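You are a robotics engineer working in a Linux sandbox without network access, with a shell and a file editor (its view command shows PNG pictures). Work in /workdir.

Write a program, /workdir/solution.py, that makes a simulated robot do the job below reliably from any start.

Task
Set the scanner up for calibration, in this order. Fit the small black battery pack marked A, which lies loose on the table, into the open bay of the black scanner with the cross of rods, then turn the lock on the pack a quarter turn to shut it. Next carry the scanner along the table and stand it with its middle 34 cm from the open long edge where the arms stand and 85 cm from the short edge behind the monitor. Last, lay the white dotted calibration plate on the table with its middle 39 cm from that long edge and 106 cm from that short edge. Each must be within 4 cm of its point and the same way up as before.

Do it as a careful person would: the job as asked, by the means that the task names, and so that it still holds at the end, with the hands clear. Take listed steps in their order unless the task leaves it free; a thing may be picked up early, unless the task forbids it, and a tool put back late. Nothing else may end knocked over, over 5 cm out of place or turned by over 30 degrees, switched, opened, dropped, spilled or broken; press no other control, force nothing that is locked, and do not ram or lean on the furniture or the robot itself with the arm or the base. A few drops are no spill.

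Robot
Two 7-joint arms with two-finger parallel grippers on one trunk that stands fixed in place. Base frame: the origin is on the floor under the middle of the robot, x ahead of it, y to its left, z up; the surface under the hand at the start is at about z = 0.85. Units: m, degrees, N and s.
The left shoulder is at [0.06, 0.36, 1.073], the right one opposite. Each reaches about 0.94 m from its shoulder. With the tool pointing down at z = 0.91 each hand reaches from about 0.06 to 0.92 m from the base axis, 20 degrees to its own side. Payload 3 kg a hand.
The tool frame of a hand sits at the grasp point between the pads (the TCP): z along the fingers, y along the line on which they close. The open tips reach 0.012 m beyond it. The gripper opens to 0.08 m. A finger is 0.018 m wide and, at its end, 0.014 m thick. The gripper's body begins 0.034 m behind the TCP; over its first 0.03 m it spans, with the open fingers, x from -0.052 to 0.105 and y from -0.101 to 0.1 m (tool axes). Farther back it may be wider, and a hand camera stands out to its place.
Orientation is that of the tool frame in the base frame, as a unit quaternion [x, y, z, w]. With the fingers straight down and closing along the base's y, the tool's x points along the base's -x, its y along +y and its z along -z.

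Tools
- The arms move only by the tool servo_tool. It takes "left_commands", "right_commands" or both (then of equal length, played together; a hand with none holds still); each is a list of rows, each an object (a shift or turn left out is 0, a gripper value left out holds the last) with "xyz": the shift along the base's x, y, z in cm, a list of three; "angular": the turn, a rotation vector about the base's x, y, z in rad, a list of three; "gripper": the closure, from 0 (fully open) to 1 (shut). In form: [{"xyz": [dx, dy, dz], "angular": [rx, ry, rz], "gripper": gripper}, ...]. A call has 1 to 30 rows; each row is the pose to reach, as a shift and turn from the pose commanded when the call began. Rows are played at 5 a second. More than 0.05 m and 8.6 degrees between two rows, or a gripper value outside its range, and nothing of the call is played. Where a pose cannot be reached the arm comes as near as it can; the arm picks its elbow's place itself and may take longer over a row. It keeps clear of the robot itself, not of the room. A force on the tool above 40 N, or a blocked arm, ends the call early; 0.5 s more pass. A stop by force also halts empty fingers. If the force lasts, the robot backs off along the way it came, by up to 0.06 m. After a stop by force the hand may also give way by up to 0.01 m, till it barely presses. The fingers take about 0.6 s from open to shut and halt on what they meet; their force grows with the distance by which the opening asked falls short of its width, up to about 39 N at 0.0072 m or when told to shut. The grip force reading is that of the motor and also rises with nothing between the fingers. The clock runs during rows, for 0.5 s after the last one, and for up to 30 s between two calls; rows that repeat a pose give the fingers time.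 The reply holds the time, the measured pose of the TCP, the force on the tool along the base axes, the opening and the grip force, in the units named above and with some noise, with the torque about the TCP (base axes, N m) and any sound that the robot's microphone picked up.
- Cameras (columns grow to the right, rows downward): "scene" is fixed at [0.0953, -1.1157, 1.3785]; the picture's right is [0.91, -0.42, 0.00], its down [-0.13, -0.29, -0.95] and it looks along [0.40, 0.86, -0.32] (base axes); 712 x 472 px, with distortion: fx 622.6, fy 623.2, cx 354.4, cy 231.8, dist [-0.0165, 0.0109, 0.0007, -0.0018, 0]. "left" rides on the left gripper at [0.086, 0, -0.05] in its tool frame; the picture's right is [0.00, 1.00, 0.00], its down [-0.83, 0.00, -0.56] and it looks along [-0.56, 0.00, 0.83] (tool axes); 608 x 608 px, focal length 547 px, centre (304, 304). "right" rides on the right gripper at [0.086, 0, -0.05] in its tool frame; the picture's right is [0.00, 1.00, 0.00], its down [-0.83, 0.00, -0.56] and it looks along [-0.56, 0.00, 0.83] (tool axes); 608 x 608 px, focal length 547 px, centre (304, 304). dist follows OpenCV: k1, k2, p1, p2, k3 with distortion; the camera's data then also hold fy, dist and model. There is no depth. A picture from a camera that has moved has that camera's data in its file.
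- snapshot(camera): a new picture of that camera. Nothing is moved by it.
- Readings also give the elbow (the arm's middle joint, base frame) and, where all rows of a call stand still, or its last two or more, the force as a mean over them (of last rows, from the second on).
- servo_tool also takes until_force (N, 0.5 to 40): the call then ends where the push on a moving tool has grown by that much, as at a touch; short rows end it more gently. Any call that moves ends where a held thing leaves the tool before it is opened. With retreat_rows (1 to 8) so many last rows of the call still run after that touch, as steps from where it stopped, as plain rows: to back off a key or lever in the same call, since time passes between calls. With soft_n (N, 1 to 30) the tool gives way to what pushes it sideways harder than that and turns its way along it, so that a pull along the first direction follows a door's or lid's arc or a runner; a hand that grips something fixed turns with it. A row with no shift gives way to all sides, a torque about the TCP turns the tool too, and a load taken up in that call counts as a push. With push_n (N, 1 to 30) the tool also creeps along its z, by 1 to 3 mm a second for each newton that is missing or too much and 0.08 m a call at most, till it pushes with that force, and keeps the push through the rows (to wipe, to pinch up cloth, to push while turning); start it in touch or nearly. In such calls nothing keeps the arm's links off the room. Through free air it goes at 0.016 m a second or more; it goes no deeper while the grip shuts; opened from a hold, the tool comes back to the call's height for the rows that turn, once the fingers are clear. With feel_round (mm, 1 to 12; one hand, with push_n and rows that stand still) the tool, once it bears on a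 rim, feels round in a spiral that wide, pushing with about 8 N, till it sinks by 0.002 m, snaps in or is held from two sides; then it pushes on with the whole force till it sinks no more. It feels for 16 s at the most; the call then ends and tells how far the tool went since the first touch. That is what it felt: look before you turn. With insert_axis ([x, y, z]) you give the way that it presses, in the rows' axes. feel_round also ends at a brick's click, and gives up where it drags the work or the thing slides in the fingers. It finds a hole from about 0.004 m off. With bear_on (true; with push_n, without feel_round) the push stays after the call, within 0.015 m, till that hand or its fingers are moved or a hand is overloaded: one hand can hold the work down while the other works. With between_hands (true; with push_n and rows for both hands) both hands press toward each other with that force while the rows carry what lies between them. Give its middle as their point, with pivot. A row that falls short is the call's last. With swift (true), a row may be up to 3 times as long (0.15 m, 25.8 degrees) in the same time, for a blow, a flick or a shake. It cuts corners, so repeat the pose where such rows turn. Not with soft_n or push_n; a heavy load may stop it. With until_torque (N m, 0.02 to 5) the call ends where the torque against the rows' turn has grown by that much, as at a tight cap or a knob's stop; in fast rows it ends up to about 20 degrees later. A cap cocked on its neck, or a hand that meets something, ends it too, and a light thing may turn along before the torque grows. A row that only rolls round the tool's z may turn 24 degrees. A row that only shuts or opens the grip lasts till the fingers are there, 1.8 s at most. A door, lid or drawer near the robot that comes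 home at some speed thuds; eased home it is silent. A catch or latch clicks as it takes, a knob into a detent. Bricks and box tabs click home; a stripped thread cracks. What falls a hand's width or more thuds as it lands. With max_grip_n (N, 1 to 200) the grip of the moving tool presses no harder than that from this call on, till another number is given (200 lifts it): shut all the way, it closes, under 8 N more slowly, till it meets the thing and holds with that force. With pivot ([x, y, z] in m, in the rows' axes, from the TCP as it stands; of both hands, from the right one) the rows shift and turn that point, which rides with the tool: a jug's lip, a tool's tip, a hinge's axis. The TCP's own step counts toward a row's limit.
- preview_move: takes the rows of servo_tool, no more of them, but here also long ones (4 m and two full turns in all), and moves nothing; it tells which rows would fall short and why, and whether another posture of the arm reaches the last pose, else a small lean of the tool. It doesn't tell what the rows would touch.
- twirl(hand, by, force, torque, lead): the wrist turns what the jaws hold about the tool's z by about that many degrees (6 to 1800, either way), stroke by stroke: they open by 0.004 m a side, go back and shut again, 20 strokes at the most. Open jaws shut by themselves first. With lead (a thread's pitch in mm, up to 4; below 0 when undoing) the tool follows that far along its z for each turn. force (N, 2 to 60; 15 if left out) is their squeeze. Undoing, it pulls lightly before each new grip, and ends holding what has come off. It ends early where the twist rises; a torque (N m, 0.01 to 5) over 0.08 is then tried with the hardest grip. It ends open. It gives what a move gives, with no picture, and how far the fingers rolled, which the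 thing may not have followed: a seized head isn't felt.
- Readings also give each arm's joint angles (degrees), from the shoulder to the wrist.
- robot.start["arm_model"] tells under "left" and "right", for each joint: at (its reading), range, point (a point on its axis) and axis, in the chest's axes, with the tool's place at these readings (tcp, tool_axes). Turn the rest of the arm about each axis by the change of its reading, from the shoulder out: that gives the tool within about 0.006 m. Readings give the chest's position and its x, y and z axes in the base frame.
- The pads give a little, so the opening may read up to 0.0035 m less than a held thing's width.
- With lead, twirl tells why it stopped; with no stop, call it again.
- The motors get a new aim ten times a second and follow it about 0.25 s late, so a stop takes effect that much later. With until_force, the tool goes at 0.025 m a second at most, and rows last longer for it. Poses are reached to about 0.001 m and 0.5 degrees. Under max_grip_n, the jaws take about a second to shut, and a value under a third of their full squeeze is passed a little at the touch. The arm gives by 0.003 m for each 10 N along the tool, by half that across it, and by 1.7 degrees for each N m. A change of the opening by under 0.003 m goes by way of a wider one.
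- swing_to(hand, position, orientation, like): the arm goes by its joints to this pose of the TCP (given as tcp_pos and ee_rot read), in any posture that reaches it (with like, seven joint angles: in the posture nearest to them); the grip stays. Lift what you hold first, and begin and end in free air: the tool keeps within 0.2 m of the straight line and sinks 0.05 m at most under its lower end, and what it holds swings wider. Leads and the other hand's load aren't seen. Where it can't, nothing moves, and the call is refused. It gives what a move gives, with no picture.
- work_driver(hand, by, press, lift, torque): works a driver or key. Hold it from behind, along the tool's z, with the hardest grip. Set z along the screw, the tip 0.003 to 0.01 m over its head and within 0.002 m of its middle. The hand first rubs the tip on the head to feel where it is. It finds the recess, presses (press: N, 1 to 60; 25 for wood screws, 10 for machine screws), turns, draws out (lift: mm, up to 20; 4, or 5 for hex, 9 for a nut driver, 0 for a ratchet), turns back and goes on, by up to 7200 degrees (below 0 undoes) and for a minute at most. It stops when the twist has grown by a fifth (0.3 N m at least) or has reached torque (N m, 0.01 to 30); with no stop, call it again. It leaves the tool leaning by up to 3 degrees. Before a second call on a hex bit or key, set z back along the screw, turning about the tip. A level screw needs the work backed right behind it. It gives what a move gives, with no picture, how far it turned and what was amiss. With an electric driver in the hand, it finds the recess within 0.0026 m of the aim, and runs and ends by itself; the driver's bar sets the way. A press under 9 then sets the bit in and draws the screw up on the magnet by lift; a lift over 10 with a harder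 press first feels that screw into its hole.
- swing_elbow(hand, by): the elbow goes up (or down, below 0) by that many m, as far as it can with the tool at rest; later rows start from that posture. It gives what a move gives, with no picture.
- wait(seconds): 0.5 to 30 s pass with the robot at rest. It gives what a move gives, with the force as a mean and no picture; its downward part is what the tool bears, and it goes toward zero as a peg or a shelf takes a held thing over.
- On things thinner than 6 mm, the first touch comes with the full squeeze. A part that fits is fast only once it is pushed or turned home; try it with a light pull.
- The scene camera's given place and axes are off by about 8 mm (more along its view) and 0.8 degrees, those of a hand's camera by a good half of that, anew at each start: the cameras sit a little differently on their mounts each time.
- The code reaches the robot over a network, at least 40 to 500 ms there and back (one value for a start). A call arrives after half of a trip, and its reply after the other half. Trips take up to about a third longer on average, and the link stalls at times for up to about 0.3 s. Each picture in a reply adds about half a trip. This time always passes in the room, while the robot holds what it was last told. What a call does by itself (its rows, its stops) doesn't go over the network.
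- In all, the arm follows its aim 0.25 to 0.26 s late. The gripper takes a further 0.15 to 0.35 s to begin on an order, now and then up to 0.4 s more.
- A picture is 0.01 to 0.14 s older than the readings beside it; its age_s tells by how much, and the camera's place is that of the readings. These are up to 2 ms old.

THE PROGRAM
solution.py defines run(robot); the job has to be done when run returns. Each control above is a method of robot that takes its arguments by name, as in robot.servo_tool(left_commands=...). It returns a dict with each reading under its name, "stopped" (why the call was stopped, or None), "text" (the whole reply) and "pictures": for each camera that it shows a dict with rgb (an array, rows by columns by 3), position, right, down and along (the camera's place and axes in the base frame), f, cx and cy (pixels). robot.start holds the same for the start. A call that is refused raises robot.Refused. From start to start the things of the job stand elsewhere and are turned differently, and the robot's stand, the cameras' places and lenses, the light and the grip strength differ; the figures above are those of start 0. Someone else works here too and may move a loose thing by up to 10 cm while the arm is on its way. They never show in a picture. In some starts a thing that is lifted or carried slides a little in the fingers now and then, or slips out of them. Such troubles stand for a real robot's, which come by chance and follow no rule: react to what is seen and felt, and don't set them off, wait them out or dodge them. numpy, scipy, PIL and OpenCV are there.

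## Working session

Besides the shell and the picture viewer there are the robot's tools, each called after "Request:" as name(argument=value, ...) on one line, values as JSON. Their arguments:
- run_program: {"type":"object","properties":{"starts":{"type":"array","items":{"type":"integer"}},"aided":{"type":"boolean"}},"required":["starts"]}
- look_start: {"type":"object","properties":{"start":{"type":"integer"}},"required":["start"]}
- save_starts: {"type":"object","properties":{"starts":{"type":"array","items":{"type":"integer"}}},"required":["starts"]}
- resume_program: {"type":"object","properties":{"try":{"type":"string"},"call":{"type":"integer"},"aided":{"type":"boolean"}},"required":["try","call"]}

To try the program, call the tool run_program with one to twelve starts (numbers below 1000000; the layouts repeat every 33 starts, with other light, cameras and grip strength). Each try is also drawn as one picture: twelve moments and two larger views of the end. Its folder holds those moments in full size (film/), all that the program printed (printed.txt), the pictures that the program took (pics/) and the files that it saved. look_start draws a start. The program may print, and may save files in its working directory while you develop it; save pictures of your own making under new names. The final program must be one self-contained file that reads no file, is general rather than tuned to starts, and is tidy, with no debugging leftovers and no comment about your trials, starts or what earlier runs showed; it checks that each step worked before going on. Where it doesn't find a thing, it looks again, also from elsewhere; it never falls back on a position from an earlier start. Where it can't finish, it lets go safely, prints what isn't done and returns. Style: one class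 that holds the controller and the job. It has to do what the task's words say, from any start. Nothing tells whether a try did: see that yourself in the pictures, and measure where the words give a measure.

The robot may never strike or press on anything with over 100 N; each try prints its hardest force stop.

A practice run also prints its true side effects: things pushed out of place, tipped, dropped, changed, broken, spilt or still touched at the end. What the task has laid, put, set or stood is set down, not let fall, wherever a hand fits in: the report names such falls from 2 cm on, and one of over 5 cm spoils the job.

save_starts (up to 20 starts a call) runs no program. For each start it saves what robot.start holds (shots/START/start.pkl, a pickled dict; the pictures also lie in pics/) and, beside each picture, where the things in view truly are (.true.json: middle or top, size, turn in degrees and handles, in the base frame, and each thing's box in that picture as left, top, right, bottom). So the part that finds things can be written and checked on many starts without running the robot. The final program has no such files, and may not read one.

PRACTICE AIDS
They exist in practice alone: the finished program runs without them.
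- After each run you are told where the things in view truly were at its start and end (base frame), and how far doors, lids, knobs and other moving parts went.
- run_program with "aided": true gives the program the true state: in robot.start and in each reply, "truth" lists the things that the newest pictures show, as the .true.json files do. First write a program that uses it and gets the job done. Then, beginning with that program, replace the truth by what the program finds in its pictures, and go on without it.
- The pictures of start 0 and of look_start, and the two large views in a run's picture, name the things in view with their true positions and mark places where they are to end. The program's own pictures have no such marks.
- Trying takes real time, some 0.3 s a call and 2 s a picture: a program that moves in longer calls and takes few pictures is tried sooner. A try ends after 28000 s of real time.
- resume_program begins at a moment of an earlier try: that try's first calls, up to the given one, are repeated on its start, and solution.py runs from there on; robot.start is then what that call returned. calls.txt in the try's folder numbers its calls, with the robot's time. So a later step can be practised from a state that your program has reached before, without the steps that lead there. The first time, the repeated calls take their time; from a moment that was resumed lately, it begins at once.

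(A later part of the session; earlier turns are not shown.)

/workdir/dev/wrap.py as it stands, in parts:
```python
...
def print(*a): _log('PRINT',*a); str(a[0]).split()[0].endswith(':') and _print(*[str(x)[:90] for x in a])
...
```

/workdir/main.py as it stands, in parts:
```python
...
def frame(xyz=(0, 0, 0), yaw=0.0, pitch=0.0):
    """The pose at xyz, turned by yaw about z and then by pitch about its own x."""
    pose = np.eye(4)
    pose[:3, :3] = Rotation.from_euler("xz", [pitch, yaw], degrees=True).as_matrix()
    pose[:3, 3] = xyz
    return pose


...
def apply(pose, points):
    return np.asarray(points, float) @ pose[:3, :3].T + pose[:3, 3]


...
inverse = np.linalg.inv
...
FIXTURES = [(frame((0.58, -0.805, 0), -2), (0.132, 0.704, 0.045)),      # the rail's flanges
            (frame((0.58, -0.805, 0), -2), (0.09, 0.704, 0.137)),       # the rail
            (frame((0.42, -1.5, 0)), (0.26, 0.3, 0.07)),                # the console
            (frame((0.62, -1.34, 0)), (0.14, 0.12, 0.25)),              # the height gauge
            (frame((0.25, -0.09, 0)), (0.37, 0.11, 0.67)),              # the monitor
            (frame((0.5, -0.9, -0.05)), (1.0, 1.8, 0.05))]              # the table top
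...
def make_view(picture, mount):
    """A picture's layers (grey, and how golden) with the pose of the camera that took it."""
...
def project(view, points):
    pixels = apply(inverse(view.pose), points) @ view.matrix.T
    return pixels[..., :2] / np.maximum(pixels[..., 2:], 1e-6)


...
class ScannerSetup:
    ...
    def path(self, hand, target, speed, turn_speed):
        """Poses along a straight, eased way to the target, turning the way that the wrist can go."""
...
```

```bash
cd /workdir && cat dev/wrap.py dev/only.py dev/lg.sh dev/lq.sh dev/edit.py; ls runs | tail -30
```

```text
# ======== development wrapper
def lean_and_yaw(tool):
    axis = np.cross([0, 0, -1.0], tool[:3, 2]); sine = np.linalg.norm(axis)
    lean = axis / max(sine, 1e-9) * np.arctan2(sine, -tool[2, 2])
    return lean, heading(-Rotation.from_rotvec(-lean).apply(tool[:3, 0]))
import pickle as _pk, time as _tm, functools as _ft
_G={'n':0,'T':{},'t':0}
_LOG=open('log.txt','w')
_print=print
def _log(*a): _print(*a,file=_LOG,flush=True)
def print(*a): _log('PRINT',*a); str(a[0]).split()[0].endswith(':') and _print(*[str(x)[:90] for x in a])
np.set_printoptions(precision=4,suppress=True,linewidth=200)
def _truth(o):
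    for t in o.get('truth') or []:
        n=t['name']
        if n in('laser scanner','battery pack','calibration plate','scanner battery lock','scanning table middle'):
            old=_G['T'].get(n); _G['T'][n]=t
            if n=='scanner battery lock':
                if not old or old['now']!=t['now']: _log('      TRUE lock',t['now'])
            elif old!=t: _log('      TRUE',n,t.get('centre',t.get('top')),t['yaw'],t.get('tilt'))
class _R:
    def __init__(s,r): s._r=r; s.start=r.start; s.Refused=r.Refused; _truth(r.start)
    def __getattr__(s,name):
        def f(**k):
            _G['n']+=1
            o=getattr(s._r,name)(**k)
            if name=='snapshot':
                _truth(o); c=k['camera']; p=dict(o['pictures'][c]); p['truth']=dict(_G['T']); p['mount']=_G['job'].mount.get(c); p['tool']=_G['job'].tool(c) if c!='scene' else None
                _pk.dump(p,open(f"v{_G['n']:03d}.pkl",'wb')); _log(f"#{_G['n']} snap {c}")
            elif 'time' in o:
                h='right' if 'right_commands' in k or k.get('hand')=='right' else 'left' if name!='wait' else _G.get('h','left'); _G['h']=h
                ex=[l for l in o['text'].split('\n') if not l.startswith(('left_','right_','chest','time','left joints','right joints'))]
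                T=frame(o[h+'_tcp_pos']); T[:3,:3]=Rotation.from_quat(o[h+'_ee_rot']).as_matrix(); l,y=lean_and_yaw(T)
                _log(f"#{_G['n']} t={o['time']} {name[:5]} {h[0]}{len(k.get(h+'_commands',[]))} {o[h+'_tcp_pos']} y{y:.1f} l{np.degrees(np.linalg.norm(l)):.1f} F{o.get(h+'_mean force',o[h+'_force'])} Tz{o[h+'_ft_torque'][2]} w{o[h+'_width']} q{[round(x) for x in o[h+'_joint angles']]}",{a:b for a,b in k.items() if 'commands' not in a} or '',ex or '')
                _truth(o)
            else: _log(f"#{_G['n']} {name}",o['text'])
            return o
        return f
def _wrap(name,thing,off):
    fn=globals()[name]
    @_ft.wraps(fn)
    def f(*a,**k):
        t0=_tm.process_time(); r=fn(*a,**k); dt=_tm.process_time()-t0; e=''
        if isinstance(r,np.ndarray) and r.shape==(4,4):
            t=_G['T'].get(thing); c=apply(r,off)
            if t: e=f"err {np.round((c-t.get('centre',t.get('top')))*1000,1)} {wrapped(heading(r[:3,0])-t['yaw']):.1f}"
            _log(f"   SEE {name} {c} yaw {heading(r[:3,0]):.1f} tilt {np.degrees(np.arccos(min(1,r[2,2]))):.1f} {e} ({dt:.1f}s)")
        else: _log(f"   SEE {name} {r} ({dt:.1f}s)")
        return r
    globals()[name]=f
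for _a in [('see_empty_scanner','laser scanner',(0,0,.089)),('see_loaded_scanner','laser scanner',(0,0,.089)),('see_loose_pack','battery pack',(0,0,.015)),('see_upright_pack','battery pack',(0,0,.015)),('see_held_pack','battery pack',(0,0,.015)),
           ('see_plate','calibration plate',(0,0,-.008)),('see_table','scanning table middle',(.385,-.9,0)),('see_wing','',(0,0,0)),('fit_mount','',(0,0,0))]:
    if _a[0] in globals(): _wrap(*_a)
def run(robot):
    _G['job']=ScannerSetup(_R(robot)); _G['job'].run()
    T=_G['T']; t=T['scanning table middle']['top']; x0,y0=t[0]-.385,t[1]+.9
    s,p,b=[np.array(T[n]['centre']) if n in T else np.zeros(3) for n in('laser scanner','calibration plate','battery pack')]
    _log(f"RESULT scanner {np.hypot(s[0]-x0-.34,s[1]-y0+.85)*1000:.0f} plate {np.hypot(p[0]-x0-.39,p[1]-y0+1.06)*1000:.0f} packz {b[2]} lock {T['scanner battery lock']['now']} t {_G['job'].readings['time']}")

def run(robot):
    job=_G['job']=ScannerSetup(_R(robot)); job.survey()
    sc,_=job.hover(LEFT,SCANNER,see_scanner,job.over_bay)
    mode=MODES[min(MODES,key=lambda y:abs(wrapped(y-_G['T']['laser scanner']['yaw'])))]
    def flip(yaw,spot,dy=0):
        c=np.array(_G['T']['battery pack']['centre']); job.grip(LEFT,.08)
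        g=downward((c[0],c[1],max(c[2]+.003,.872)),yaw,-22); job.travel(LEFT,raised(g,.05)); job.move(LEFT,g,until_force=6); job.grip(LEFT,0)
        job.move(LEFT,raised(g,.07))
        p=apply(job.table,(*spot,.02)); endyaw=job.bearing(LEFT,frame(p))-90+dy
        e=downward(p,endyaw,54)
        job.glide(LEFT,raised(e,.06)); job.glide(LEFT,e,until_force=5); job.grip(LEFT,.08); job.glide(LEFT,raised(e,.1)); job.move(LEFT,downward(e[:3,3]+(0,0,.2),endyaw))
        job.look_at(LEFT,p,0,.33)
        return endyaw
    try:
        if mode[0]=='flip':
            job.find(LEFT,PACK,see_loose_pack); yaw=_G['T']['battery pack']['yaw']+mode[1]
            for spot in mode[2:]: yaw=flip(yaw,spot)
        elif mode[0]=='drop':
            job.pick_pack(); sc,_=job.hover(LEFT,SCANNER,see_scanner,job.over_bay)
            job.move(LEFT,sc@SEAT@frame(mode[1],mode[2])@PACK_GRIP); job.grip(LEFT,.05); job.let_go()
    except RuntimeError as e: print('setup:',e); job.recover()
    _log('SETUP DONE',mode,_G['n']); print('mode:',mode)
    job.attempt(job.fit_pack) or job.attempt(job.withdraw)
    _log('END',_G['T']['battery pack'])
MODES={39:('flip',0,(.34,-.72)),-119:('flip',-90,(.2,-.75),(.36,-.7)),108:('drop',(0,0,.095),0),-90:('drop',(0,0,.02),0),
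       140:('drop',(.012,.01,.095),8),-149:('drop',(.06,-.02,.095),20),27:('drop',(-.03,0,.095),-10),-30:('drop',(-.05,-.07,.095),30)}
#!/bin/bash
# compact log of the newest run of a start
cat $(ls -d /workdir/runs/*_start$1 | tail -1)/log.txt | sed 's/ q\[[^]]*\]//; s/, /,/g; s/ servo / /; s/; the commanded pose.*//; s/the force on the tool changed by as much as was asked/TOUCH/' | grep -v "snap \|l2 .*F\|r2 .*F" | cut -c1-220
#!/bin/bash
cat $(ls -d /workdir/runs/*_start$1 | tail -1)/log.txt | sed -n '/SETUP DONE/,$p' | sed 's/, /,/g; s/ servo / /; s/; the commanded pose.*//; s/the force on the tool changed by as much as was asked/TOUCH/; s/ Tz[^ ]*//; s/ t=[^ ]*//; s/{[^}]*}//; s/ ([0-9.]*s)//; s/stopped in row//; s/ (left hand)//' | grep -v "snap \| l2 .*F\|r2 .*F\| wait \|see_upright_pack None\|see_loaded_scanner None" | cut -c1-${2:-150}
import re
def put(name,text,path='main.py'):
    """replace a top-level function or a method (with decorators left alone)"""
    s=open(path).read()
    m=re.search(r'^( *)def '+name+r'\(',s,re.M); ind=len(m.group(1))
    lines=s[m.start():].split('\n'); n=1
    while n<len(lines) and (not lines[n].strip() or len(lines[n])-len(lines[n].lstrip())>ind): n+=1
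    while not lines[n-1].strip(): n-=1
    open(path,'w').write(s[:m.start()]+text.strip('\n')+'\n'+'\n'.join(lines[n:]))
def sub(a,b,path='main.py'):
    s=open(path).read(); assert s.count(a)==1,(s.count(a),a); open(path,'w').write(s.replace(a,b))
013_start21
013_start22
013_start23
013_start24
013_start25
013_start26
013_start27
013_start28
013_start29
014_start21
014_start22
015_start23
015_start24
015_start27
016_start12
016_start18
016_start25
016_start27
016_start28
016_start30
016_start31
016_start32
017_start18
017_start19
017_start21
017_start22
017_start25
017_start26
017_start28
017_start29
```

```bash
cd /workdir && dev/lq.sh 28 170 | head -70
```

```text
SETUP DONE ('drop',(0.06,-0.02,0.095),20) 46
PRINT mode: ('drop',(0.06,-0.02,0.095),20)
#47 l6 [0.7692,0.4101,1.074] y123.7 l0.3 F[1.1,0.2,-0.1] w0.0577 q[34,45,-60,73,38,82,102]  
   SEE see_empty_scanner [0.7419 0.4517 0.939 ] yaw -146.6 tilt 0.0 err [-0.1 -0.3  0. ] -0.6
#49 l20 [0.5974,0.3936,1.1802] y0.2 l0.4 F[-0.9,-0.4,-0.6] w0.0577 q[57,-9,-57,108,-7,77,2]  
   SEE see_loose_pack [0.6691 0.5477 0.868 ] yaw 79.2 tilt 90.0 err [ 1.1 -0.3  0. ] -147.8
#52 l3 [0.5974,0.3936,1.1802] y-0.2 l0.3 F[0.15,-0.09,-0.06] w0.0796 q[57,-9,-57,108,-7,77,2]  
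#53 l11 [0.6668,0.5398,1.0793] y-54.0 l20.5 F[0.9,-0.1,-0.7] w0.0796 q[31,21,-60,103,42,69,-97]  ['the left wrist leant on something,up to 16 N','stops so far: 1',' 11: t
PRINT fit_pack:  11: the arm was blocked
#55 l27 [0.7688,0.4105,1.0748] y123.6 l0.3 F[-0.1,-0.6,0.4] w0.0796 q[40,56,-77,72,54,90,96]  ['the left wrist leant on something,up to 5 N','stops so far: 1']
   SEE see_empty_scanner [0.7421 0.4519 0.939 ] yaw -146.6 tilt 0.0 err [ 0.1 -0.1  0. ] -0.6
#57 l20 [0.5446,0.5397,1.1799] y0.2 l0.3 F[-0.6,0.3,0.3] w0.0796 q[84,24,-115,111,22,80,-37]  ['stops so far: 1']
   SEE see_loose_pack [0.6687 0.5477 0.868 ] yaw 79.1 tilt 90.0 err [ 0.7 -0.3  0. ] -147.9
#60 l3 [0.5447,0.5397,1.1799] y0.3 l0.3 F[-0.15,0.19,0.11] w0.0796 q[84,24,-115,111,22,80,-37]  ['stops so far: 1']
#61 l11 [0.6538,0.5462,1.0898] y-49.4 l19.3 F[0.9,-0.6,-0.5] w0.0796 q[93,-24,-107,107,-6,57,-63]  ['the left wrist leant on something,up to 13 N','stops so far: 2',' 10:
PRINT fit_pack:  10: the arm was blocked
#63 l26 [0.7668,0.4136,1.0759] y118.3 l0.4 F[-0.2,0.9,0.5] w0.0796 q[164,-31,-164,75,-9,76,119]  ['left hand out of reach,approached as far as the arm can: row 24 (row 24
   SEE see_empty_scanner [0.7421 0.4522 0.939 ] yaw -146.6 tilt 0.0 err [0.1 0.2 0. ] -0.6
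#65 l19 [0.5441,0.5392,1.1804] y0.3 l0.2 F[0.6,0.6,0.1] w0.0796 q[114,12,-138,112,8,77,-26]  ['stops so far: 2']
   SEE see_loose_pack [0.6688 0.5479 0.868 ] yaw 79.1 tilt 90.0 err [ 0.8 -0.1  0. ] -147.9
#68 l3 [0.5441,0.5392,1.1804] y0.3 l0.2 F[-0.13,0.17,-0.15] w0.0796 q[114,11,-138,112,8,77,-26]  ['stops so far: 2']
#69 l11 [0.6568,0.5469,1.0843] y-50.6 l19.4 F[0.1,-0.1,-1.0] w0.0796 q[119,-13,-138,107,12,58,-76]  ['the left wrist leant on something,up to 17 N','stops so far: 3',' 10
PRINT fit_pack:  10: the arm was blocked (hand on something outside)
#71 l27 [0.766,0.415,1.0752] y118.5 l0.3 F[0.6,-0.1,0.8] w0.0796 q[164,-31,-164,75,-9,75,118]  ['left hand out of reach,approached as far as the arm can: row 25 (row 25: 
   SEE see_empty_scanner [0.7419 0.452  0.939 ] yaw -146.6 tilt 0.0 err [-0.1  0.   0. ] -0.6
#73 l19 [0.5449,0.5406,1.18] y0.3 l0.4 F[0.1,0.1,0.1] w0.0796 q[114,11,-139,112,8,77,-26]  ['stops so far: 3']
   SEE see_loose_pack [0.6688 0.5476 0.868 ] yaw 79.2 tilt 90.0 err [ 0.8 -0.4  0. ] -147.8
#76 l3 [0.5449,0.5405,1.18] y0.3 l0.4 F[-0.02,0.09,0.03] w0.0796 q[114,11,-139,112,8,77,-26]  ['stops so far: 3']
#77 l11 [0.6655,0.5436,1.0815] y-54.3 l20.9 F[1.5,0.1,-0.1] w0.0796 q[119,-15,-137,105,12,58,-80]  ['the left wrist leant on something,up to 14 N','stops so far: 4',' 11:
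PRINT fit_pack:  11: the arm was blocked
#79 l27 [0.7683,0.4152,1.076] y119.1 l0.9 F[-0.3,0.0,0.6] w0.0796 q[164,-32,-164,74,-8,76,119]  ['left hand out of reach,approached as far as the arm can: row 26 (row 26:
   SEE see_empty_scanner [0.7418 0.452  0.939 ] yaw -146.6 tilt 0.0 err [-0.2 -0.   0. ] -0.6
#81 l19 [0.5443,0.5398,1.1799] y0.1 l0.2 F[-0.3,0.0,-0.6] w0.0796 q[114,11,-138,112,8,77,-26]  ['stops so far: 4']
   SEE see_loose_pack [0.6689 0.5478 0.868 ] yaw 79.1 tilt 90.0 err [ 0.9 -0.2  0. ] -147.9
#84 l3 [0.5443,0.5396,1.1798] y0.2 l0.3 F[0.25,-0.18,-0.31] w0.0796 q[114,11,-138,112,8,77,-26]  ['stops so far: 4']
#85 l11 [0.6614,0.5462,1.0818] y-52.7 l20.3 F[-0.7,-0.2,0.3] w0.0796 q[118,-15,-136,106,11,58,-78]  ['the left wrist leant on something,up to 13 N','stops so far: 5',' 11
PRINT fit_pack:  11: the arm was blocked (hand on something outside)
#87 l27 [0.7667,0.4156,1.0758] y118.9 l0.3 F[0.2,0.7,-0.6] w0.0796 q[164,-31,-164,75,-9,75,119]  ['left hand out of reach,approached as far as the arm can: row 25 (row 25
   SEE see_empty_scanner [0.7419 0.4518 0.939 ] yaw -146.6 tilt 0.0 err [-0.1 -0.2  0. ] -0.6
#89 l19 [0.5445,0.5385,1.1793] y-0.1 l0.4 F[-0.7,0.6,0.8] w0.0796 q[115,12,-139,112,8,76,-26]  ['stops so far: 5']
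   SEE see_loose_pack [0.6689 0.548  0.868 ] yaw 79.1 tilt 90.0 err [ 0.9 -0.   0. ] -147.9
#92 l3 [0.5446,0.5384,1.1793] y-0.1 l0.4 F[0.11,-0.03,-0.12] w0.0796 q[115,12,-139,112,8,76,-26]  ['stops so far: 5']
#93 l11 [0.6637,0.5455,1.0803] y-53.9 l20.5 F[-0.3,1.1,-0.3] w0.0796 q[118,-15,-137,105,11,58,-79]  ['the left wrist leant on something,up to 21 N','stops so far: 6',' 11
PRINT fit_pack:  11: the arm was blocked (hand on something outside)
#95 l27 [0.7651,0.4153,1.0749] y118.6 l0.5 F[0.2,0.4,-0.5] w0.0796 q[164,-30,-164,76,-9,75,119]  ['left hand out of reach,approached as far as the arm can: row 25 (row 25
   SEE see_empty_scanner [0.742  0.4519 0.939 ] yaw -146.6 tilt 0.0 err [-0.  -0.1  0. ] -0.6
#97 l19 [0.5447,0.5395,1.18] y-0.0 l0.2 F[-0.3,0.4,-0.6] w0.0796 q[115,11,-139,112,8,77,-26]  ['stops so far: 6']
   SEE see_loose_pack [0.6686 0.548  0.868 ] yaw 79.2 tilt 90.0 err [ 0.6 -0.   0. ] -147.8
#100 l3 [0.5447,0.5395,1.18] y0.1 l0.2 F[-0.11,-0.18,0.02] w0.0796 q[115,11,-139,112,8,77,-26]  ['stops so far: 6']
#101 l11 [0.6695,0.5461,1.0751] y-56.3 l22.1 F[-0.5,0.0,0.2] w0.0796 q[118,-17,-137,104,12,58,-82]  ['the left wrist leant on something,up to 23 N','stops so far: 6']
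#102 l17 [0.6689,0.5463,0.9961] y-56.3 l22.2 F[0.4,-0.2,-0.4] w0.0796 q[120,-23,-137,109,8,48,-82]  ['the left wrist leant on something,up to 24 N','stops so far: 6']
#103 l17 [0.6684,0.549,0.9219] y-55.9 l22.1 F[0.8,0.2,0.8] w0.0796 q[123,-29,-142,112,6,40,-83]  ['the left wrist leant on something,up to 15 N','stops so far: 6']
#104 l13 [0.6687,0.5491,0.8725] y-55.9 l22.1 F[-0.1,0.7,-0.4] w0.0796 q[126,-35,-144,112,4,35,-84]  ['stops so far: 6']
#105 l3 [0.6687,0.5491,0.8726] y-55.9 l22.1 F[-0.16,-0.19,0.05] w0.0416 q[126,-35,-144,112,4,35,-84]  ['stops so far: 6']
      TRUE battery pack [0.664,0.545,0.868] -145.0 90
#106 l11 [0.6687,0.5484,0.9117] y-55.7 l22.1 F[-0.7,0.9,0.0] w0.0217 q[123,-31,-142,112,5,39,-83]  ['stops so far: 6',' 11: the held thing left the tool
      TRUE battery pack [0.672,0.539,0.868] -147.0 90
PRINT fit_pack: the pack slipped out of the fingers
#108 l3 [0.6687,0.5484,0.9116] y-55.7 l22.1 F[0.05,0.15,-0.04] w0.0579 q[123,-31,-142,112,5,39,-83]  ['stops so far: 6']
#109 l14 [0.6691,0.548,0.962] y-55.9 l22.1 F[0.6,0.0,0.0] w0.0579 q[120,-26,-138,110,6,45,-82]  ['the left wrist leant on something,up to 12 N','stops so far: 6']
#110 l8 [0.6693,0.5482,0.9747] y-55.7 l22.0 F[0.0,0.6,-0.2] w0.0579 q[120,-25,-139,110,8,46,-82]  ['the left wrist leant on something,up to 14 N','stops so far: 7',' 3: t
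PRINT fit_pack:  3: the arm was blocked
#112 l14 [0.6693,0.5458,1.0226] y-55.9 l21.9 F[0.5,0.0,-0.6] w0.0579 q[118,-21,-135,108,8,52,-81]  ['the left wrist leant on something,up to 11 N','stops so far: 7']
#113 l6 [0.6688,0.5448,1.0745] y-55.9 l22.0 F[0.3,1.1,-0.2] w0.0579 q[117,-18,-134,104,10,59,-81]  ['the left wrist leant on something,up to 28 N','stops so far: 7']
#114 l12 [0.4505,0.3602,1.1742] y-0.0 l0.1 F[0.3,-0.4,0.0] w0.0579 q[122,45,-138,132,29,86,-27]  ['the left wrist leant on something,up to 9 N','stops so far: 7']
#115 r4 [0.4499,-0.3595,1.1749] y-0.0 l0.0 F[0.5,-0.3,-0.6] w0.0802 q[5,-31,-4,134,-2,77,2]  ['stops so far: 7']
END 
```

```bash
cd /workdir && dev/lq.sh 29 170 | head -50
```

```text
SETUP DONE ('drop',(-0.03,0,0.095),-10) 40
PRINT mode: ('drop',(-0.03,0,0.095),-10)
#41 l5 [0.7871,0.4475,1.0748] y-62.5 l0.1 F[0.3,-0.5,-0.6] w0.0577 q[0,36,-11,66,7,78,-72]  
   SEE see_empty_scanner [0.8099 0.4023 0.939 ] yaw 27.3 tilt 0.0 err [-0.1  0.3  0. ] 0.3
#43 l12 [0.6483,0.4346,1.1799] y-0.1 l0.1 F[0.1,0.2,0.0] w0.0577 q[10,6,-18,96,2,79,-9]  
   SEE see_loose_pack None
#46 l12 [0.5658,0.1286,1.1798] y-0.0 l0.3 F[-0.3,0.1,-0.1] w0.0577 q[25,-1,-1,104,0,77,24]  
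   SEE see_loose_pack None
#49 l10 [0.5689,0.3798,1.1824] y-0.0 l0.3 F[-0.4,0.5,0.2] w0.0577 q[18,-10,-18,113,-3,77,0]  
   SEE see_loose_pack [0.544  0.3347 0.868 ] yaw -126.6 tilt 90.0 err [0.  1.7 0. ] -20.6
#52 l3 [0.569,0.3795,1.1824] y-0.0 l0.3 F[-0.22,0.06,0.09] w0.0798 q[18,-10,-18,113,-3,77,0]  
#53 l15 [0.5439,0.3349,1.075] y-81.7 l22.0 F[0.4,-0.4,-0.2] w0.0798 q[32,-14,-34,133,17,57,-92]  
#54 l8 [0.5444,0.3364,0.9215] y-81.6 l22.0 F[-0.4,-0.3,-0.3] w0.0798 q[34,4,-35,140,39,41,-114]  
#55 l13 [0.5451,0.3361,0.9099] y-81.6 l21.9 F[0.6,0.2,-1.0] w0.0797 q[33,6,-35,140,41,40,-116]  [" 5: TOUCH
PRINT fit_pack:  5: TOUCH
#57 l14 [0.5448,0.3354,0.9613] y-81.7 l22.0 F[-0.5,-0.3,-1.1] w0.0798 q[33,-2,-35,139,31,44,-107]  
#58 l8 [0.5441,0.3352,1.0736] y-81.6 l22.0 F[-0.5,0.2,0.1] w0.0798 q[30,-14,-32,134,18,57,-93]  
#59 l11 [0.7862,0.4468,1.0747] y-62.7 l0.4 F[-0.2,0.0,0.7] w0.0798 q[16,40,-36,66,23,80,-80]  
   SEE see_empty_scanner [0.8101 0.4022 0.939 ] yaw 27.3 tilt 0.0 err [0.1 0.2 0. ] 0.3
#61 l14 [0.4345,0.3188,1.182] y0.1 l0.3 F[0.8,0.5,-0.5] w0.0798 q[36,-37,-22,134,-14,80,19]  
   SEE see_loose_pack [0.5439 0.3345 0.868 ] yaw -126.6 tilt 90.0 err [-0.1  1.5  0. ] -20.6
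#64 l3 [0.4346,0.3188,1.182] y-0.0 l0.2 F[0.08,0.13,0.15] w0.0798 q[36,-36,-22,134,-13,80,19]  
#65 l15 [0.5444,0.3343,1.0731] y-81.7 l21.9 F[0.0,-0.5,0.0] w0.0798 q[71,-35,-68,133,-14,56,-69]  
#66 l8 [0.544,0.3342,0.9225] y-81.7 l21.9 F[0.3,1.3,-0.3] w0.0798 q[92,-31,-97,142,-16,34,-74]  
#67 l14 [0.5442,0.3348,0.9097] y-81.5 l22.0 F[0.5,-0.8,0.6] w0.0798 q[95,-32,-100,142,-17,33,-74]  ['stops so far: 1,the hardest at 40 N',' 5: the force on the tool passe
PRINT fit_pack:  5: the force on the tool passed its limit at 40 N (the readings are from after the stop)
#69 l14 [0.5445,0.3345,0.9603] y-81.5 l22.0 F[-0.5,0.5,-0.1] w0.0798 q[85,-31,-88,140,-15,40,-74]  ['stops so far: 1,the hardest at 40 N']
#70 l8 [0.5436,0.3363,1.0752] y-81.5 l22.0 F[-0.1,0.2,-0.6] w0.0798 q[70,-35,-68,133,-13,56,-69]  ['stops so far: 1,the hardest at 40 N']
#71 l11 [0.7852,0.4467,1.0767] y-62.8 l0.1 F[0.7,0.1,0.4] w0.0798 q[142,-46,-127,65,-35,84,-54]  ['stops so far: 1,the hardest at 40 N']
   SEE see_empty_scanner [0.8098 0.4022 0.939 ] yaw 27.3 tilt 0.0 err [-0.2  0.2  0. ] 0.3
#73 l14 [0.4332,0.3214,1.1783] y-0.0 l0.3 F[0.3,1.0,-0.3] w0.0798 q[127,49,-138,133,30,88,-24]  ['stops so far: 1,the hardest at 40 N']
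   SEE see_loose_pack [0.5439 0.334  0.868 ] yaw -126.6 tilt 90.0 err [-0.1  1.   0. ] -20.6
#76 l3 [0.4333,0.3214,1.1783] y0.0 l0.3 F[-0.22,-0.15,0.09] w0.0798 q[127,49,-138,133,30,89,-24]  ['stops so far: 1,the hardest at 40 N']
#77 l15 [0.5453,0.3326,1.0753] y-81.6 l22.2 F[-0.3,0.6,-0.6] w0.0798 q[130,16,-136,131,37,65,-107]  ['stops so far: 1,the hardest at 40 N']
#78 l8 [0.5468,0.3323,0.9238] y-81.6 l22.1 F[-0.5,-0.6,-0.3] w0.0798 q[129,-5,-131,140,31,38,-108]  ['stops so far: 1,the hardest at 40 N']
#79 l14 [0.5469,0.3319,0.9098] y-81.6 l22.1 F[-0.6,0.6,0.0] w0.0798 q[129,-8,-130,140,28,35,-107]  ['stops so far: 1,the hardest at 40 N'," 6: TOUCH
PRINT fit_pack:  6: TOUCH
#81 l14 [0.5454,0.3324,0.9584] y-81.6 l22.0 F[0.2,0.0,-0.1] w0.0798 q[126,2,-128,139,34,45,-109]  ['stops so far: 1,the hardest at 40 N']
#82 l8 [0.5442,0.3321,1.0742] y-81.6 l22.2 F[-0.5,0.2,0.2] w0.0798 q[126,17,-133,132,38,66,-108]  ['stops so far: 1,the hardest at 40 N']
#83 l11 [0.7848,0.4466,1.0751] y-62.4 l0.0 F[-0.4,0.3,0.1] w0.0798 q[144,-44,-133,66,-31,82,-56]  ['stops so far: 1,the hardest at 40 N']
   SEE see_empty_scanner [0.8099 0.4026 0.939 ] yaw 27.3 tilt 0.0 err [-0.1  0.6  0. ] 0.3
#85 l14 [0.4355,0.3191,1.1816] y-0.1 l0.1 F[-0.9,0.8,-1.3] w0.0798 q[131,47,-140,133,28,87,-21]  ['stops so far: 1,the hardest at 40 N']
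   SEE see_loose_pack [0.5438 0.3345 0.868 ] yaw -126.5 tilt 90.0 err [-0.2  1.5  0. ] -20.5
#88 l3 [0.4357,0.3191,1.1816] y-0.1 l0.1 F[0.13,0.04,-0.16] w0.0798 q[131,47,-140,132,28,87,-21]  ['stops so far: 1,the hardest at 40 N']
#89 l15 [0.5437,0.3348,1.0748] y-81.5 l21.7 F[1.1,-0.2,-0.2] w0.0798 q[130,16,-136,132,36,65,-107]  ['stops so far: 1,the hardest at 40 N']
#90 l8 [0.5436,0.3336,0.922] y-81.4 l21.6 F[-0.8,1.1,0.2] w0.0798 q[127,-5,-128,141,30,38,-107]  ['stops so far: 1,the hardest at 40 N']
#91 l14 [0.5429,0.3325,0.9095] y-81.5 l21.7 F[-0.8,0.9,0.7] w0.0798 q[132,-7,-133,141,30,36,-107]  ['stops so far: 1,the hardest at 40 N'," 5: TOUCH
PRINT fit_pack:  5: TOUCH
#93 l14 [0.5446,0.3355,0.9603] y-81.4 l21.6 F[-0.5,-1.0,0.0] w0.0798 q[128,2,-131,139,34,45,-108]  ['stops so far: 1,the hardest at 40 N']
#94 l8 [0.5426,0.3373,1.0752] y-81.4 l21.6 F[-1.0,-0.1,0.1] w0.0798 q[130,16,-137,132,36,65,-107]  ['stops so far: 1,the hardest at 40 N']
```

```bash
cd /workdir && ls runs/017_start29 runs/017_start29/film runs/017_start29/pics | head -80; cat start0/pics/*.true.json 2>/dev/null | head -5; ls shots/29 shots/29/pics
```

```text
runs/017_start29:
calls.txt
film
film.png
log.txt
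pics
printed.txt
solution.py
v004.pkl
v007.pkl
v010.pkl
v013.pkl
v016.pkl
v019.pkl
v022.pkl
v024.pkl
v027.pkl
v031.pkl
v037.pkl
v042.pkl
v045.pkl
v048.pkl
v051.pkl
v060.pkl
v063.pkl
v072.pkl
v075.pkl
v084.pkl
v087.pkl
v096.pkl
v099.pkl
v108.pkl
v111.pkl
v120.pkl
v123.pkl
v132.pkl
v135.pkl

runs/017_start29/film:
00_0s.png
01_19s.png
02_38s.png
03_57s.png
04_79s.png
05_121s.png
06_156s.png
07_200s.png
08_254s.png
09_312s.png
10_369s.png
11_428s.png

runs/017_start29/pics:
000_left.json
000_left.png
000_right.json
000_right.png
000_scene.json
000_scene.png
005_left.json
005_left.png
008_left.json
008_left.png
012_left.json
012_left.png
016_left.json
016_left.png
020_left.json
020_left.png
024_left.json
024_left.png
028_left.json
028_left.png
031_left.json
031_left.png
035_left.json
035_left.png
040_left.json
040_left.png
048_left.json
shots/29:
pics
start.pkl

shots/29/pics:
000_left.json
000_left.png
000_left.true.json
000_right.json
000_right.png
000_right.true.json
000_scene.json
000_scene.png
000_scene.true.json
```

View /workdir/runs/017_start29/film.png

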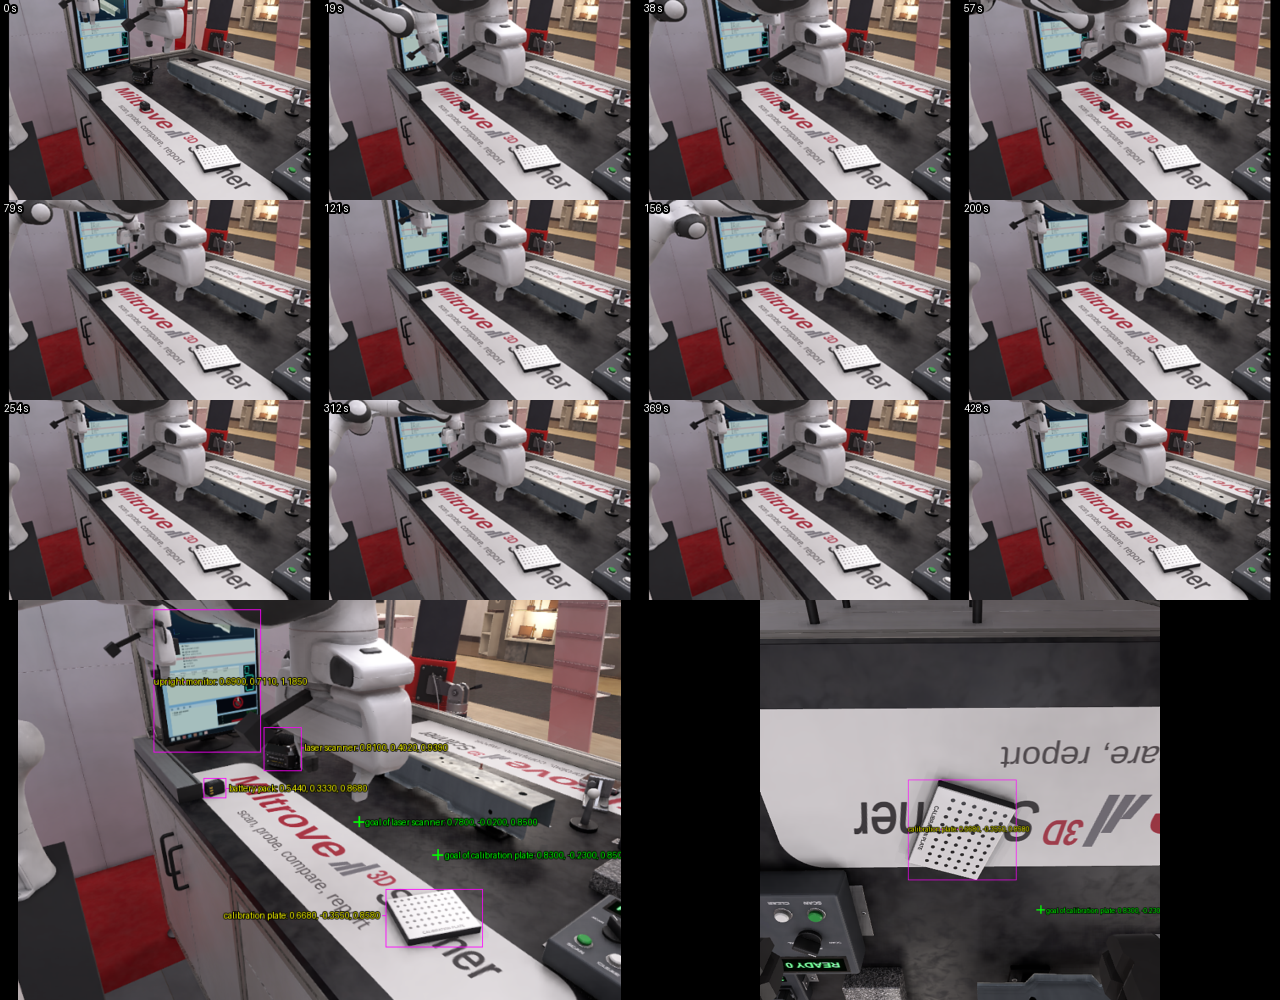

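```bash
cd /workdir && python3 -c "
import json
for t in json.load(open('shots/29/pics/000_scene.true.json')): print(t)
" | cut -c1-260 | head -40; python3 -c "
import pickle,PIL.Image as I,numpy as np
a=[pickle.load(open(f'runs/017_start29/v{n:03d}.pkl','rb'))['rgb'] for n in (51,63)]
I.fromarray(np.hstack(a)).save('/tmp/a29.png')"
```

```text
time_s
things
```

View /tmp/a29.png

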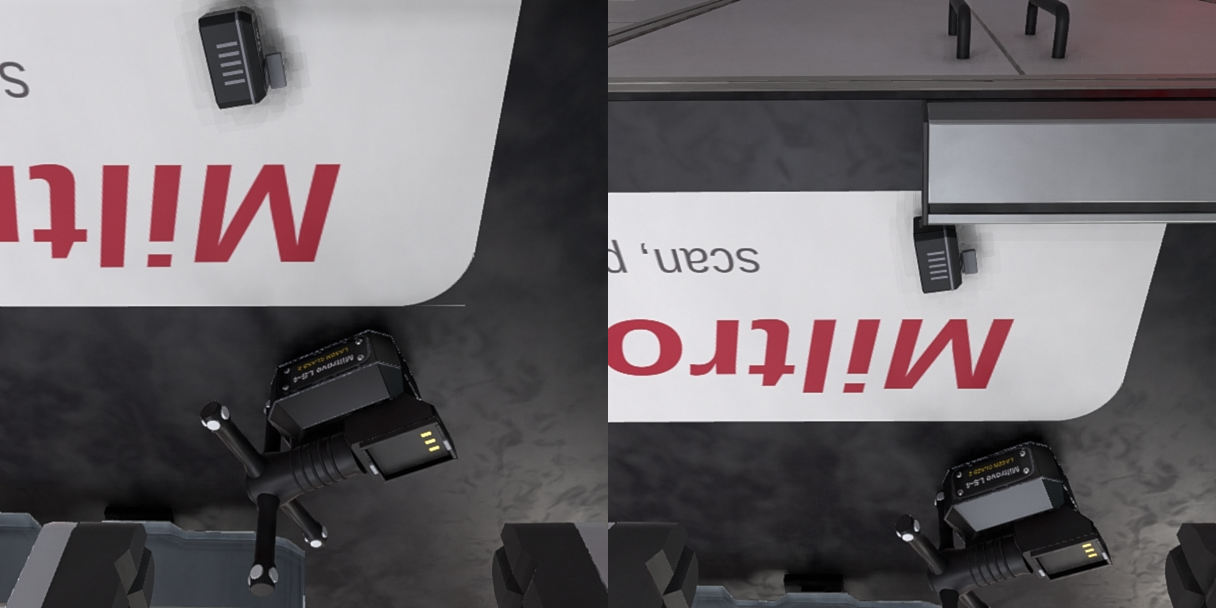

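```bash
cd /workdir && python3 -c "
import json
for c in ('scene','left','right'):
  for t in json.load(open(f'shots/29/pics/000_{c}.true.json'))['things']: print(c,t)
" | cut -c1-260 | head -60; cat dev/t3.py
```

```text
scene {'name': 'laser scanner', 'centre': [0.81, 0.402, 0.939], 'size': [0.174, 0.159, 0.179], 'yaw': 27.0, 'tilt': 0, 'foot_top_z': [0.85, 1.029], 'box': [286, 133, 354, 201]}
scene {'name': 'scanner battery lock', 'centre': [0.65, 0.089, 0.885], 'handles': [[0.65, 0.089, 0.887]], 'moves': 'turns', 'axis': [0.0, 0.0, 1.0], 'pivot': [0.65, 0.089, 0.88], 'now': 90.0, 'shut_open': [0.0, 90.0], 'box': [320, 238, 327, 247]}
scene {'name': 'scanning table middle', 'top': [0.825, -0.07, 0.85], 'size': [0.23, 0.54], 'yaw': 0.0}
scene {'name': 'calibration plate', 'centre': [0.668, -0.355, 0.858], 'size': [0.13, 0.1, 0.016], 'yaw': -20.0, 'tilt': 0, 'foot_top_z': [0.85, 0.866], 'box': [434, 341, 548, 409]}
scene {'name': 'scanning table near end', 'top': [0.83, -0.23, 0.85], 'size': [0.2, 0.22], 'yaw': 0.0}
left {'name': 'laser scanner', 'centre': [0.81, 0.402, 0.939], 'size': [0.174, 0.159, 0.179], 'yaw': 27.0, 'tilt': 0, 'foot_top_z': [0.85, 1.029], 'box': [356, 356, 555, 562]}
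left {'name': 'scanner battery lock', 'centre': [0.65, 0.089, 0.885], 'handles': [[0.65, 0.089, 0.887]], 'moves': 'turns', 'axis': [0.0, 0.0, 1.0], 'pivot': [0.65, 0.089, 0.88], 'now': 90.0, 'shut_open': [0.0, 90.0], 'box': [111, 276, 136, 292]}
left {'name': 'scanning table middle', 'top': [0.825, -0.07, 0.85], 'size': [0.23, 0.54], 'yaw': 0.0}
left {'name': 'calibration plate', 'centre': [0.668, -0.355, 0.858], 'size': [0.13, 0.1, 0.016], 'yaw': -20.0, 'tilt': 0, 'foot_top_z': [0.85, 0.866]}
left {'name': 'scanning table near end', 'top': [0.83, -0.23, 0.85], 'size': [0.2, 0.22], 'yaw': 0.0}
right {'name': 'laser scanner', 'centre': [0.81, 0.402, 0.939], 'size': [0.174, 0.159, 0.179], 'yaw': 27.0, 'tilt': 0, 'foot_top_z': [0.85, 1.029]}
right {'name': 'scanner battery lock', 'centre': [0.65, 0.089, 0.885], 'handles': [[0.65, 0.089, 0.887]], 'moves': 'turns', 'axis': [0.0, 0.0, 1.0], 'pivot': [0.65, 0.089, 0.88], 'now': 90.0, 'shut_open': [0.0, 90.0]}
right {'name': 'scanning table middle', 'top': [0.825, -0.07, 0.85], 'size': [0.23, 0.54], 'yaw': 0.0}
right {'name': 'calibration plate', 'centre': [0.668, -0.355, 0.858], 'size': [0.13, 0.1, 0.016], 'yaw': -20.0, 'tilt': 0, 'foot_top_z': [0.85, 0.866], 'box': [8, 132, 156, 310]}
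right {'name': 'scanning table near end', 'top': [0.83, -0.23, 0.85], 'size': [0.2, 0.22], 'yaw': 0.0}
import pickle,sys; sys.path[:0]=['.','dev']
from main import *
np.set_printoptions(precision=4,suppress=True)
def V(f,m=None):
    p=pickle.load(open(f,'rb')); return p,make_view(p,p['mount'] if m is None else m)
def show(v,T,w,h,k=15):
    im=flatten(v,'grey',T,(w*k,h*k),1e-3/k)[::-1]; o=cv2.cvtColor((255*np.clip(im/160,0,1)**.7).astype('uint8'),cv2.COLOR_GRAY2BGR); g=o.copy()
    for t in range(-40,40,2):
        cv2.line(g,(int(w*k/2+t*k),0),(int(w*k/2+t*k),999),(255,255,0) if t else (0,0,255)); cv2.line(g,(0,int(h*k/2+t*k)),(999,int(h*k/2+t*k)),(255,255,0) if t else (0,0,255))
    return cv2.addWeighted(o,.8,g,.2,0)
if __name__=='__main__':
    m0=twist(np.load('dev/m0.npy')[:6])
    p,v=V('runs/007_start3/v036.pkl'); g=p['tool']@inverse(PACK_GRIP)@frame((0,0,.0009))
    L=[(v,g),(V('runs/007_start3/v030.pkl')[1],frame((.6,.1,.85))),(V('runs/004_start0/s03.pkl',m0)[1],frame((.6,.1,.85)))]
    cv2.imwrite('pics/a.png',np.hstack([np.vstack([show(v,g@frame((0,.025,.014),180,90),40,32),np.hstack([show(v,g@frame((s*.0162,.0232,.022),180-s*45,90),10,10,30) for s in(1,-1)])]) for v,g in L]))
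```

```bash
cd /workdir && cat > dev/t13.py <<'E'
import sys; sys.path[:0]=['.','dev']
from t3 import *
import json
table=frame((.44,.83,.85))
def drawbox(img,v,pose,size,col):
    w,l,h=size
    P=np.array([(x*w/2,y*l/2,z*h) for x in(-1,1) for y in(-1,1) for z in(0,1)])
    for i in range(8):
        for j in range(i):
            if bin(i^j).count('1')==1:
                pts=apply(pose,np.linspace(P[i],P[j],30)); ok=apply(inverse(v.pose),pts)[:,2]>.05
                q=project(v,pts[ok])
                if len(q)>1: cv2.polylines(img,[np.round(q*K).astype(np.int32)],False,col,1)
K=1.5
B=FIXTURES[:-1]+[(frame((0.04,-0.35,0)),(0.075,0.3,0.035))]
out=[]
st=pickle.load(open('shots/29/start.pkl','rb'))
for p in (pickle.load(open('runs/017_start29/v063.pkl','rb')),st['pictures']['left'],st['pictures']['scene']):
    v=make_view(p,p.get('mount',np.eye(4))); img=cv2.resize(p['rgb'][...,::-1].copy(),None,fx=K,fy=K)
    for pose,size in B: drawbox(img,v,table@pose,size,(0,255,0))
    o=np.zeros((912,912,3),'uint8'); s=img[:912,:912]; o[:s.shape[0],:s.shape[1]]=s; out.append(o)
cv2.imwrite('/tmp/b.png',np.hstack([out[0],out[2][:,:700]]))
E
python3 dev/t13.py
```

```text
(no output)
```

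View /tmp/b.png

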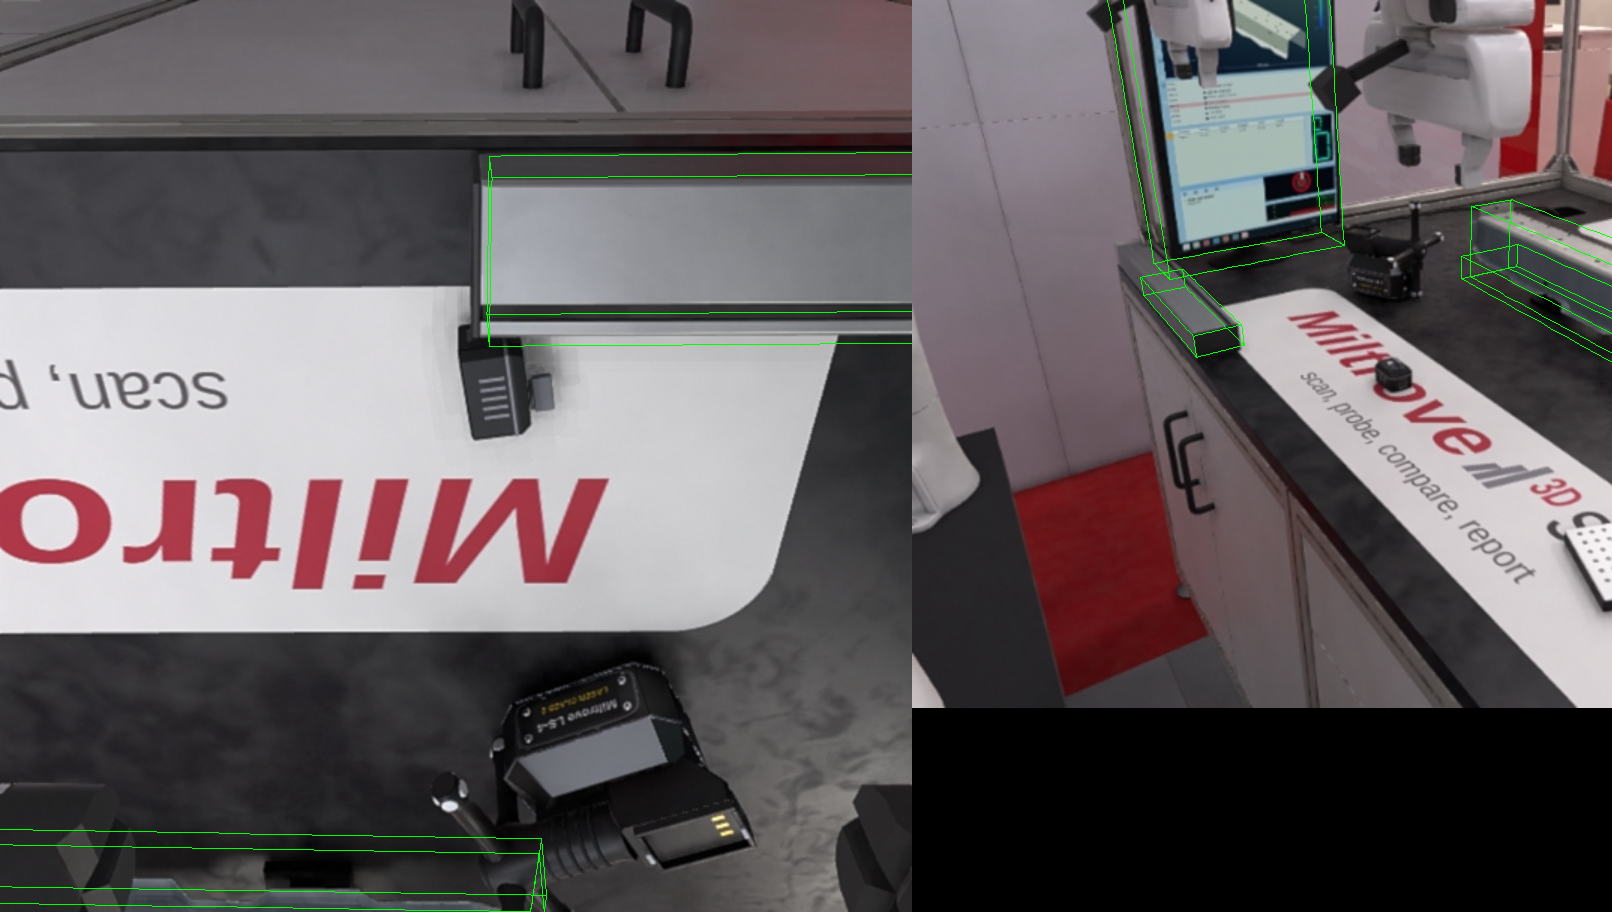

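```bash
cd /workdir && cp main.py dev/main_v2.py && for d in runs/016_* runs/013_*; do python3 - $d <<'E'
import re,sys
L=[(m[1],[int(x) for x in m[2].split(',')]) for m in re.finditer(r'servo ([lr])\d+ .* q\[([^]]*)\]',open(sys.argv[1]+'/log.txt').read())]
print(sys.argv[1][5:],*[(h,min(q[0] for a,q in L if a==h),max(q[0] for a,q in L if a==h)) for h in 'lr'],end=' | ')
E
done; python3 -c "
import pickle;s=pickle.load(open('shots/0/start.pkl','rb'));print([j['range'] for j in s['arm_model']['left']['joints']] if 'joints' in s['arm_model']['left'] else s['arm_model']['left'])"
python3 - <<'E'
import json,numpy as np
o=[]
for s in range(33):
    for t in json.load(open(f'/workdir/shots/{s}/pics/000_scene.true.json'))['things']:
        if t['name']=='scanning table middle': o.append((t['top'][0]-.385,t['top'][1]+.9,t['yaw']))
print(np.min(o,0),np.max(o,0))
E
```

```text
016_start12 ('l', -12, 37) ('r', 2, 8) | 016_start18 ('l', 5, 39) ('r', -1, 13) | 016_start25 ('l', -2, 39) ('r', 1, 10) | 016_start27 ('l', -41, 56) ('r', -3, 18) | 016_start28 ('l', 2, 68) ('r', 5, 20) | 016_start30 ('l', 7, 39) ('r', 0, 8) | 016_start31 ('l', 4, 40) ('r', 3, 8) | 016_start32 ('l', -1, 40) ('r', 9, 22) | 013_start18 ('l', 5, 39) ('r', 7, 7) | 013_start19 ('l', -10, 34) ('r', 2, 9) | 013_start20 ('l', 6, 50) ('r', 0, 10) | 013_start21 ('l', 3, 38) ('r', 1, 11) | 013_start22 ('l', -4, 41) ('r', 0, 12) | 013_start23 ('l', -4, 34) ('r', -9, 12) | 013_start24 ('l', 0, 34) ('r', 1, 10) | 013_start25 ('l', -5, 37) ('r', 1, 11) | 013_start26 ('l', 2, 39) ('r', 1, 11) | 013_start27 ('l', -42, 54) ('r', 3, 13) | 013_start28 ('l', 2, 46) ('r', 4, 15) | 013_start29 ('l', -9, 32) ('r', 4, 12) | {'at': [4.26, 3.62, 3.94, 97.57, -0.25, 78.82, 8.23], 'range': [[-164.0, 164.0], [-99.0, 99.0], [-164.0, 164.0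], [6.0, 174.0], [-164.0, 164.0], [-33.0, 179.0], [-209.0, 119.0]], 'point': [[0.06, 0.36, 0.0], [0.06, 0.36, 0.0], [0.0799, 0.3585, 0.3154], [0.1614, 0.3468, 0.3102], [0.5501, 0.2909, 0.3167], [0.5501, 0.2909, 0.3167], [0.6372, 0.2783, 0.2097]], 'axis': [[0.0, 0.0, -1.0], [0.0742, 0.9972, 0.0], [-0.063, 0.0047, -0.998], [0.1424, 0.9898, -0.0043], [-0.9709, 0.1405, 0.1939], [0.1432, 0.9897, 0.0], [0.0, 0.0, 1.0]], 'slides': [False, False, False, False, False, False, False], 'tcp': [0.6372, 0.2783, 0.1097], 'tool_axes': [[-1.0, 0.0, 0.0], [0.0, 1.0, 0.0], [0.0, 0.0, -1.0]]}
[0.34 0.73 0.  ] [0.44 0.83 0.  ]
```

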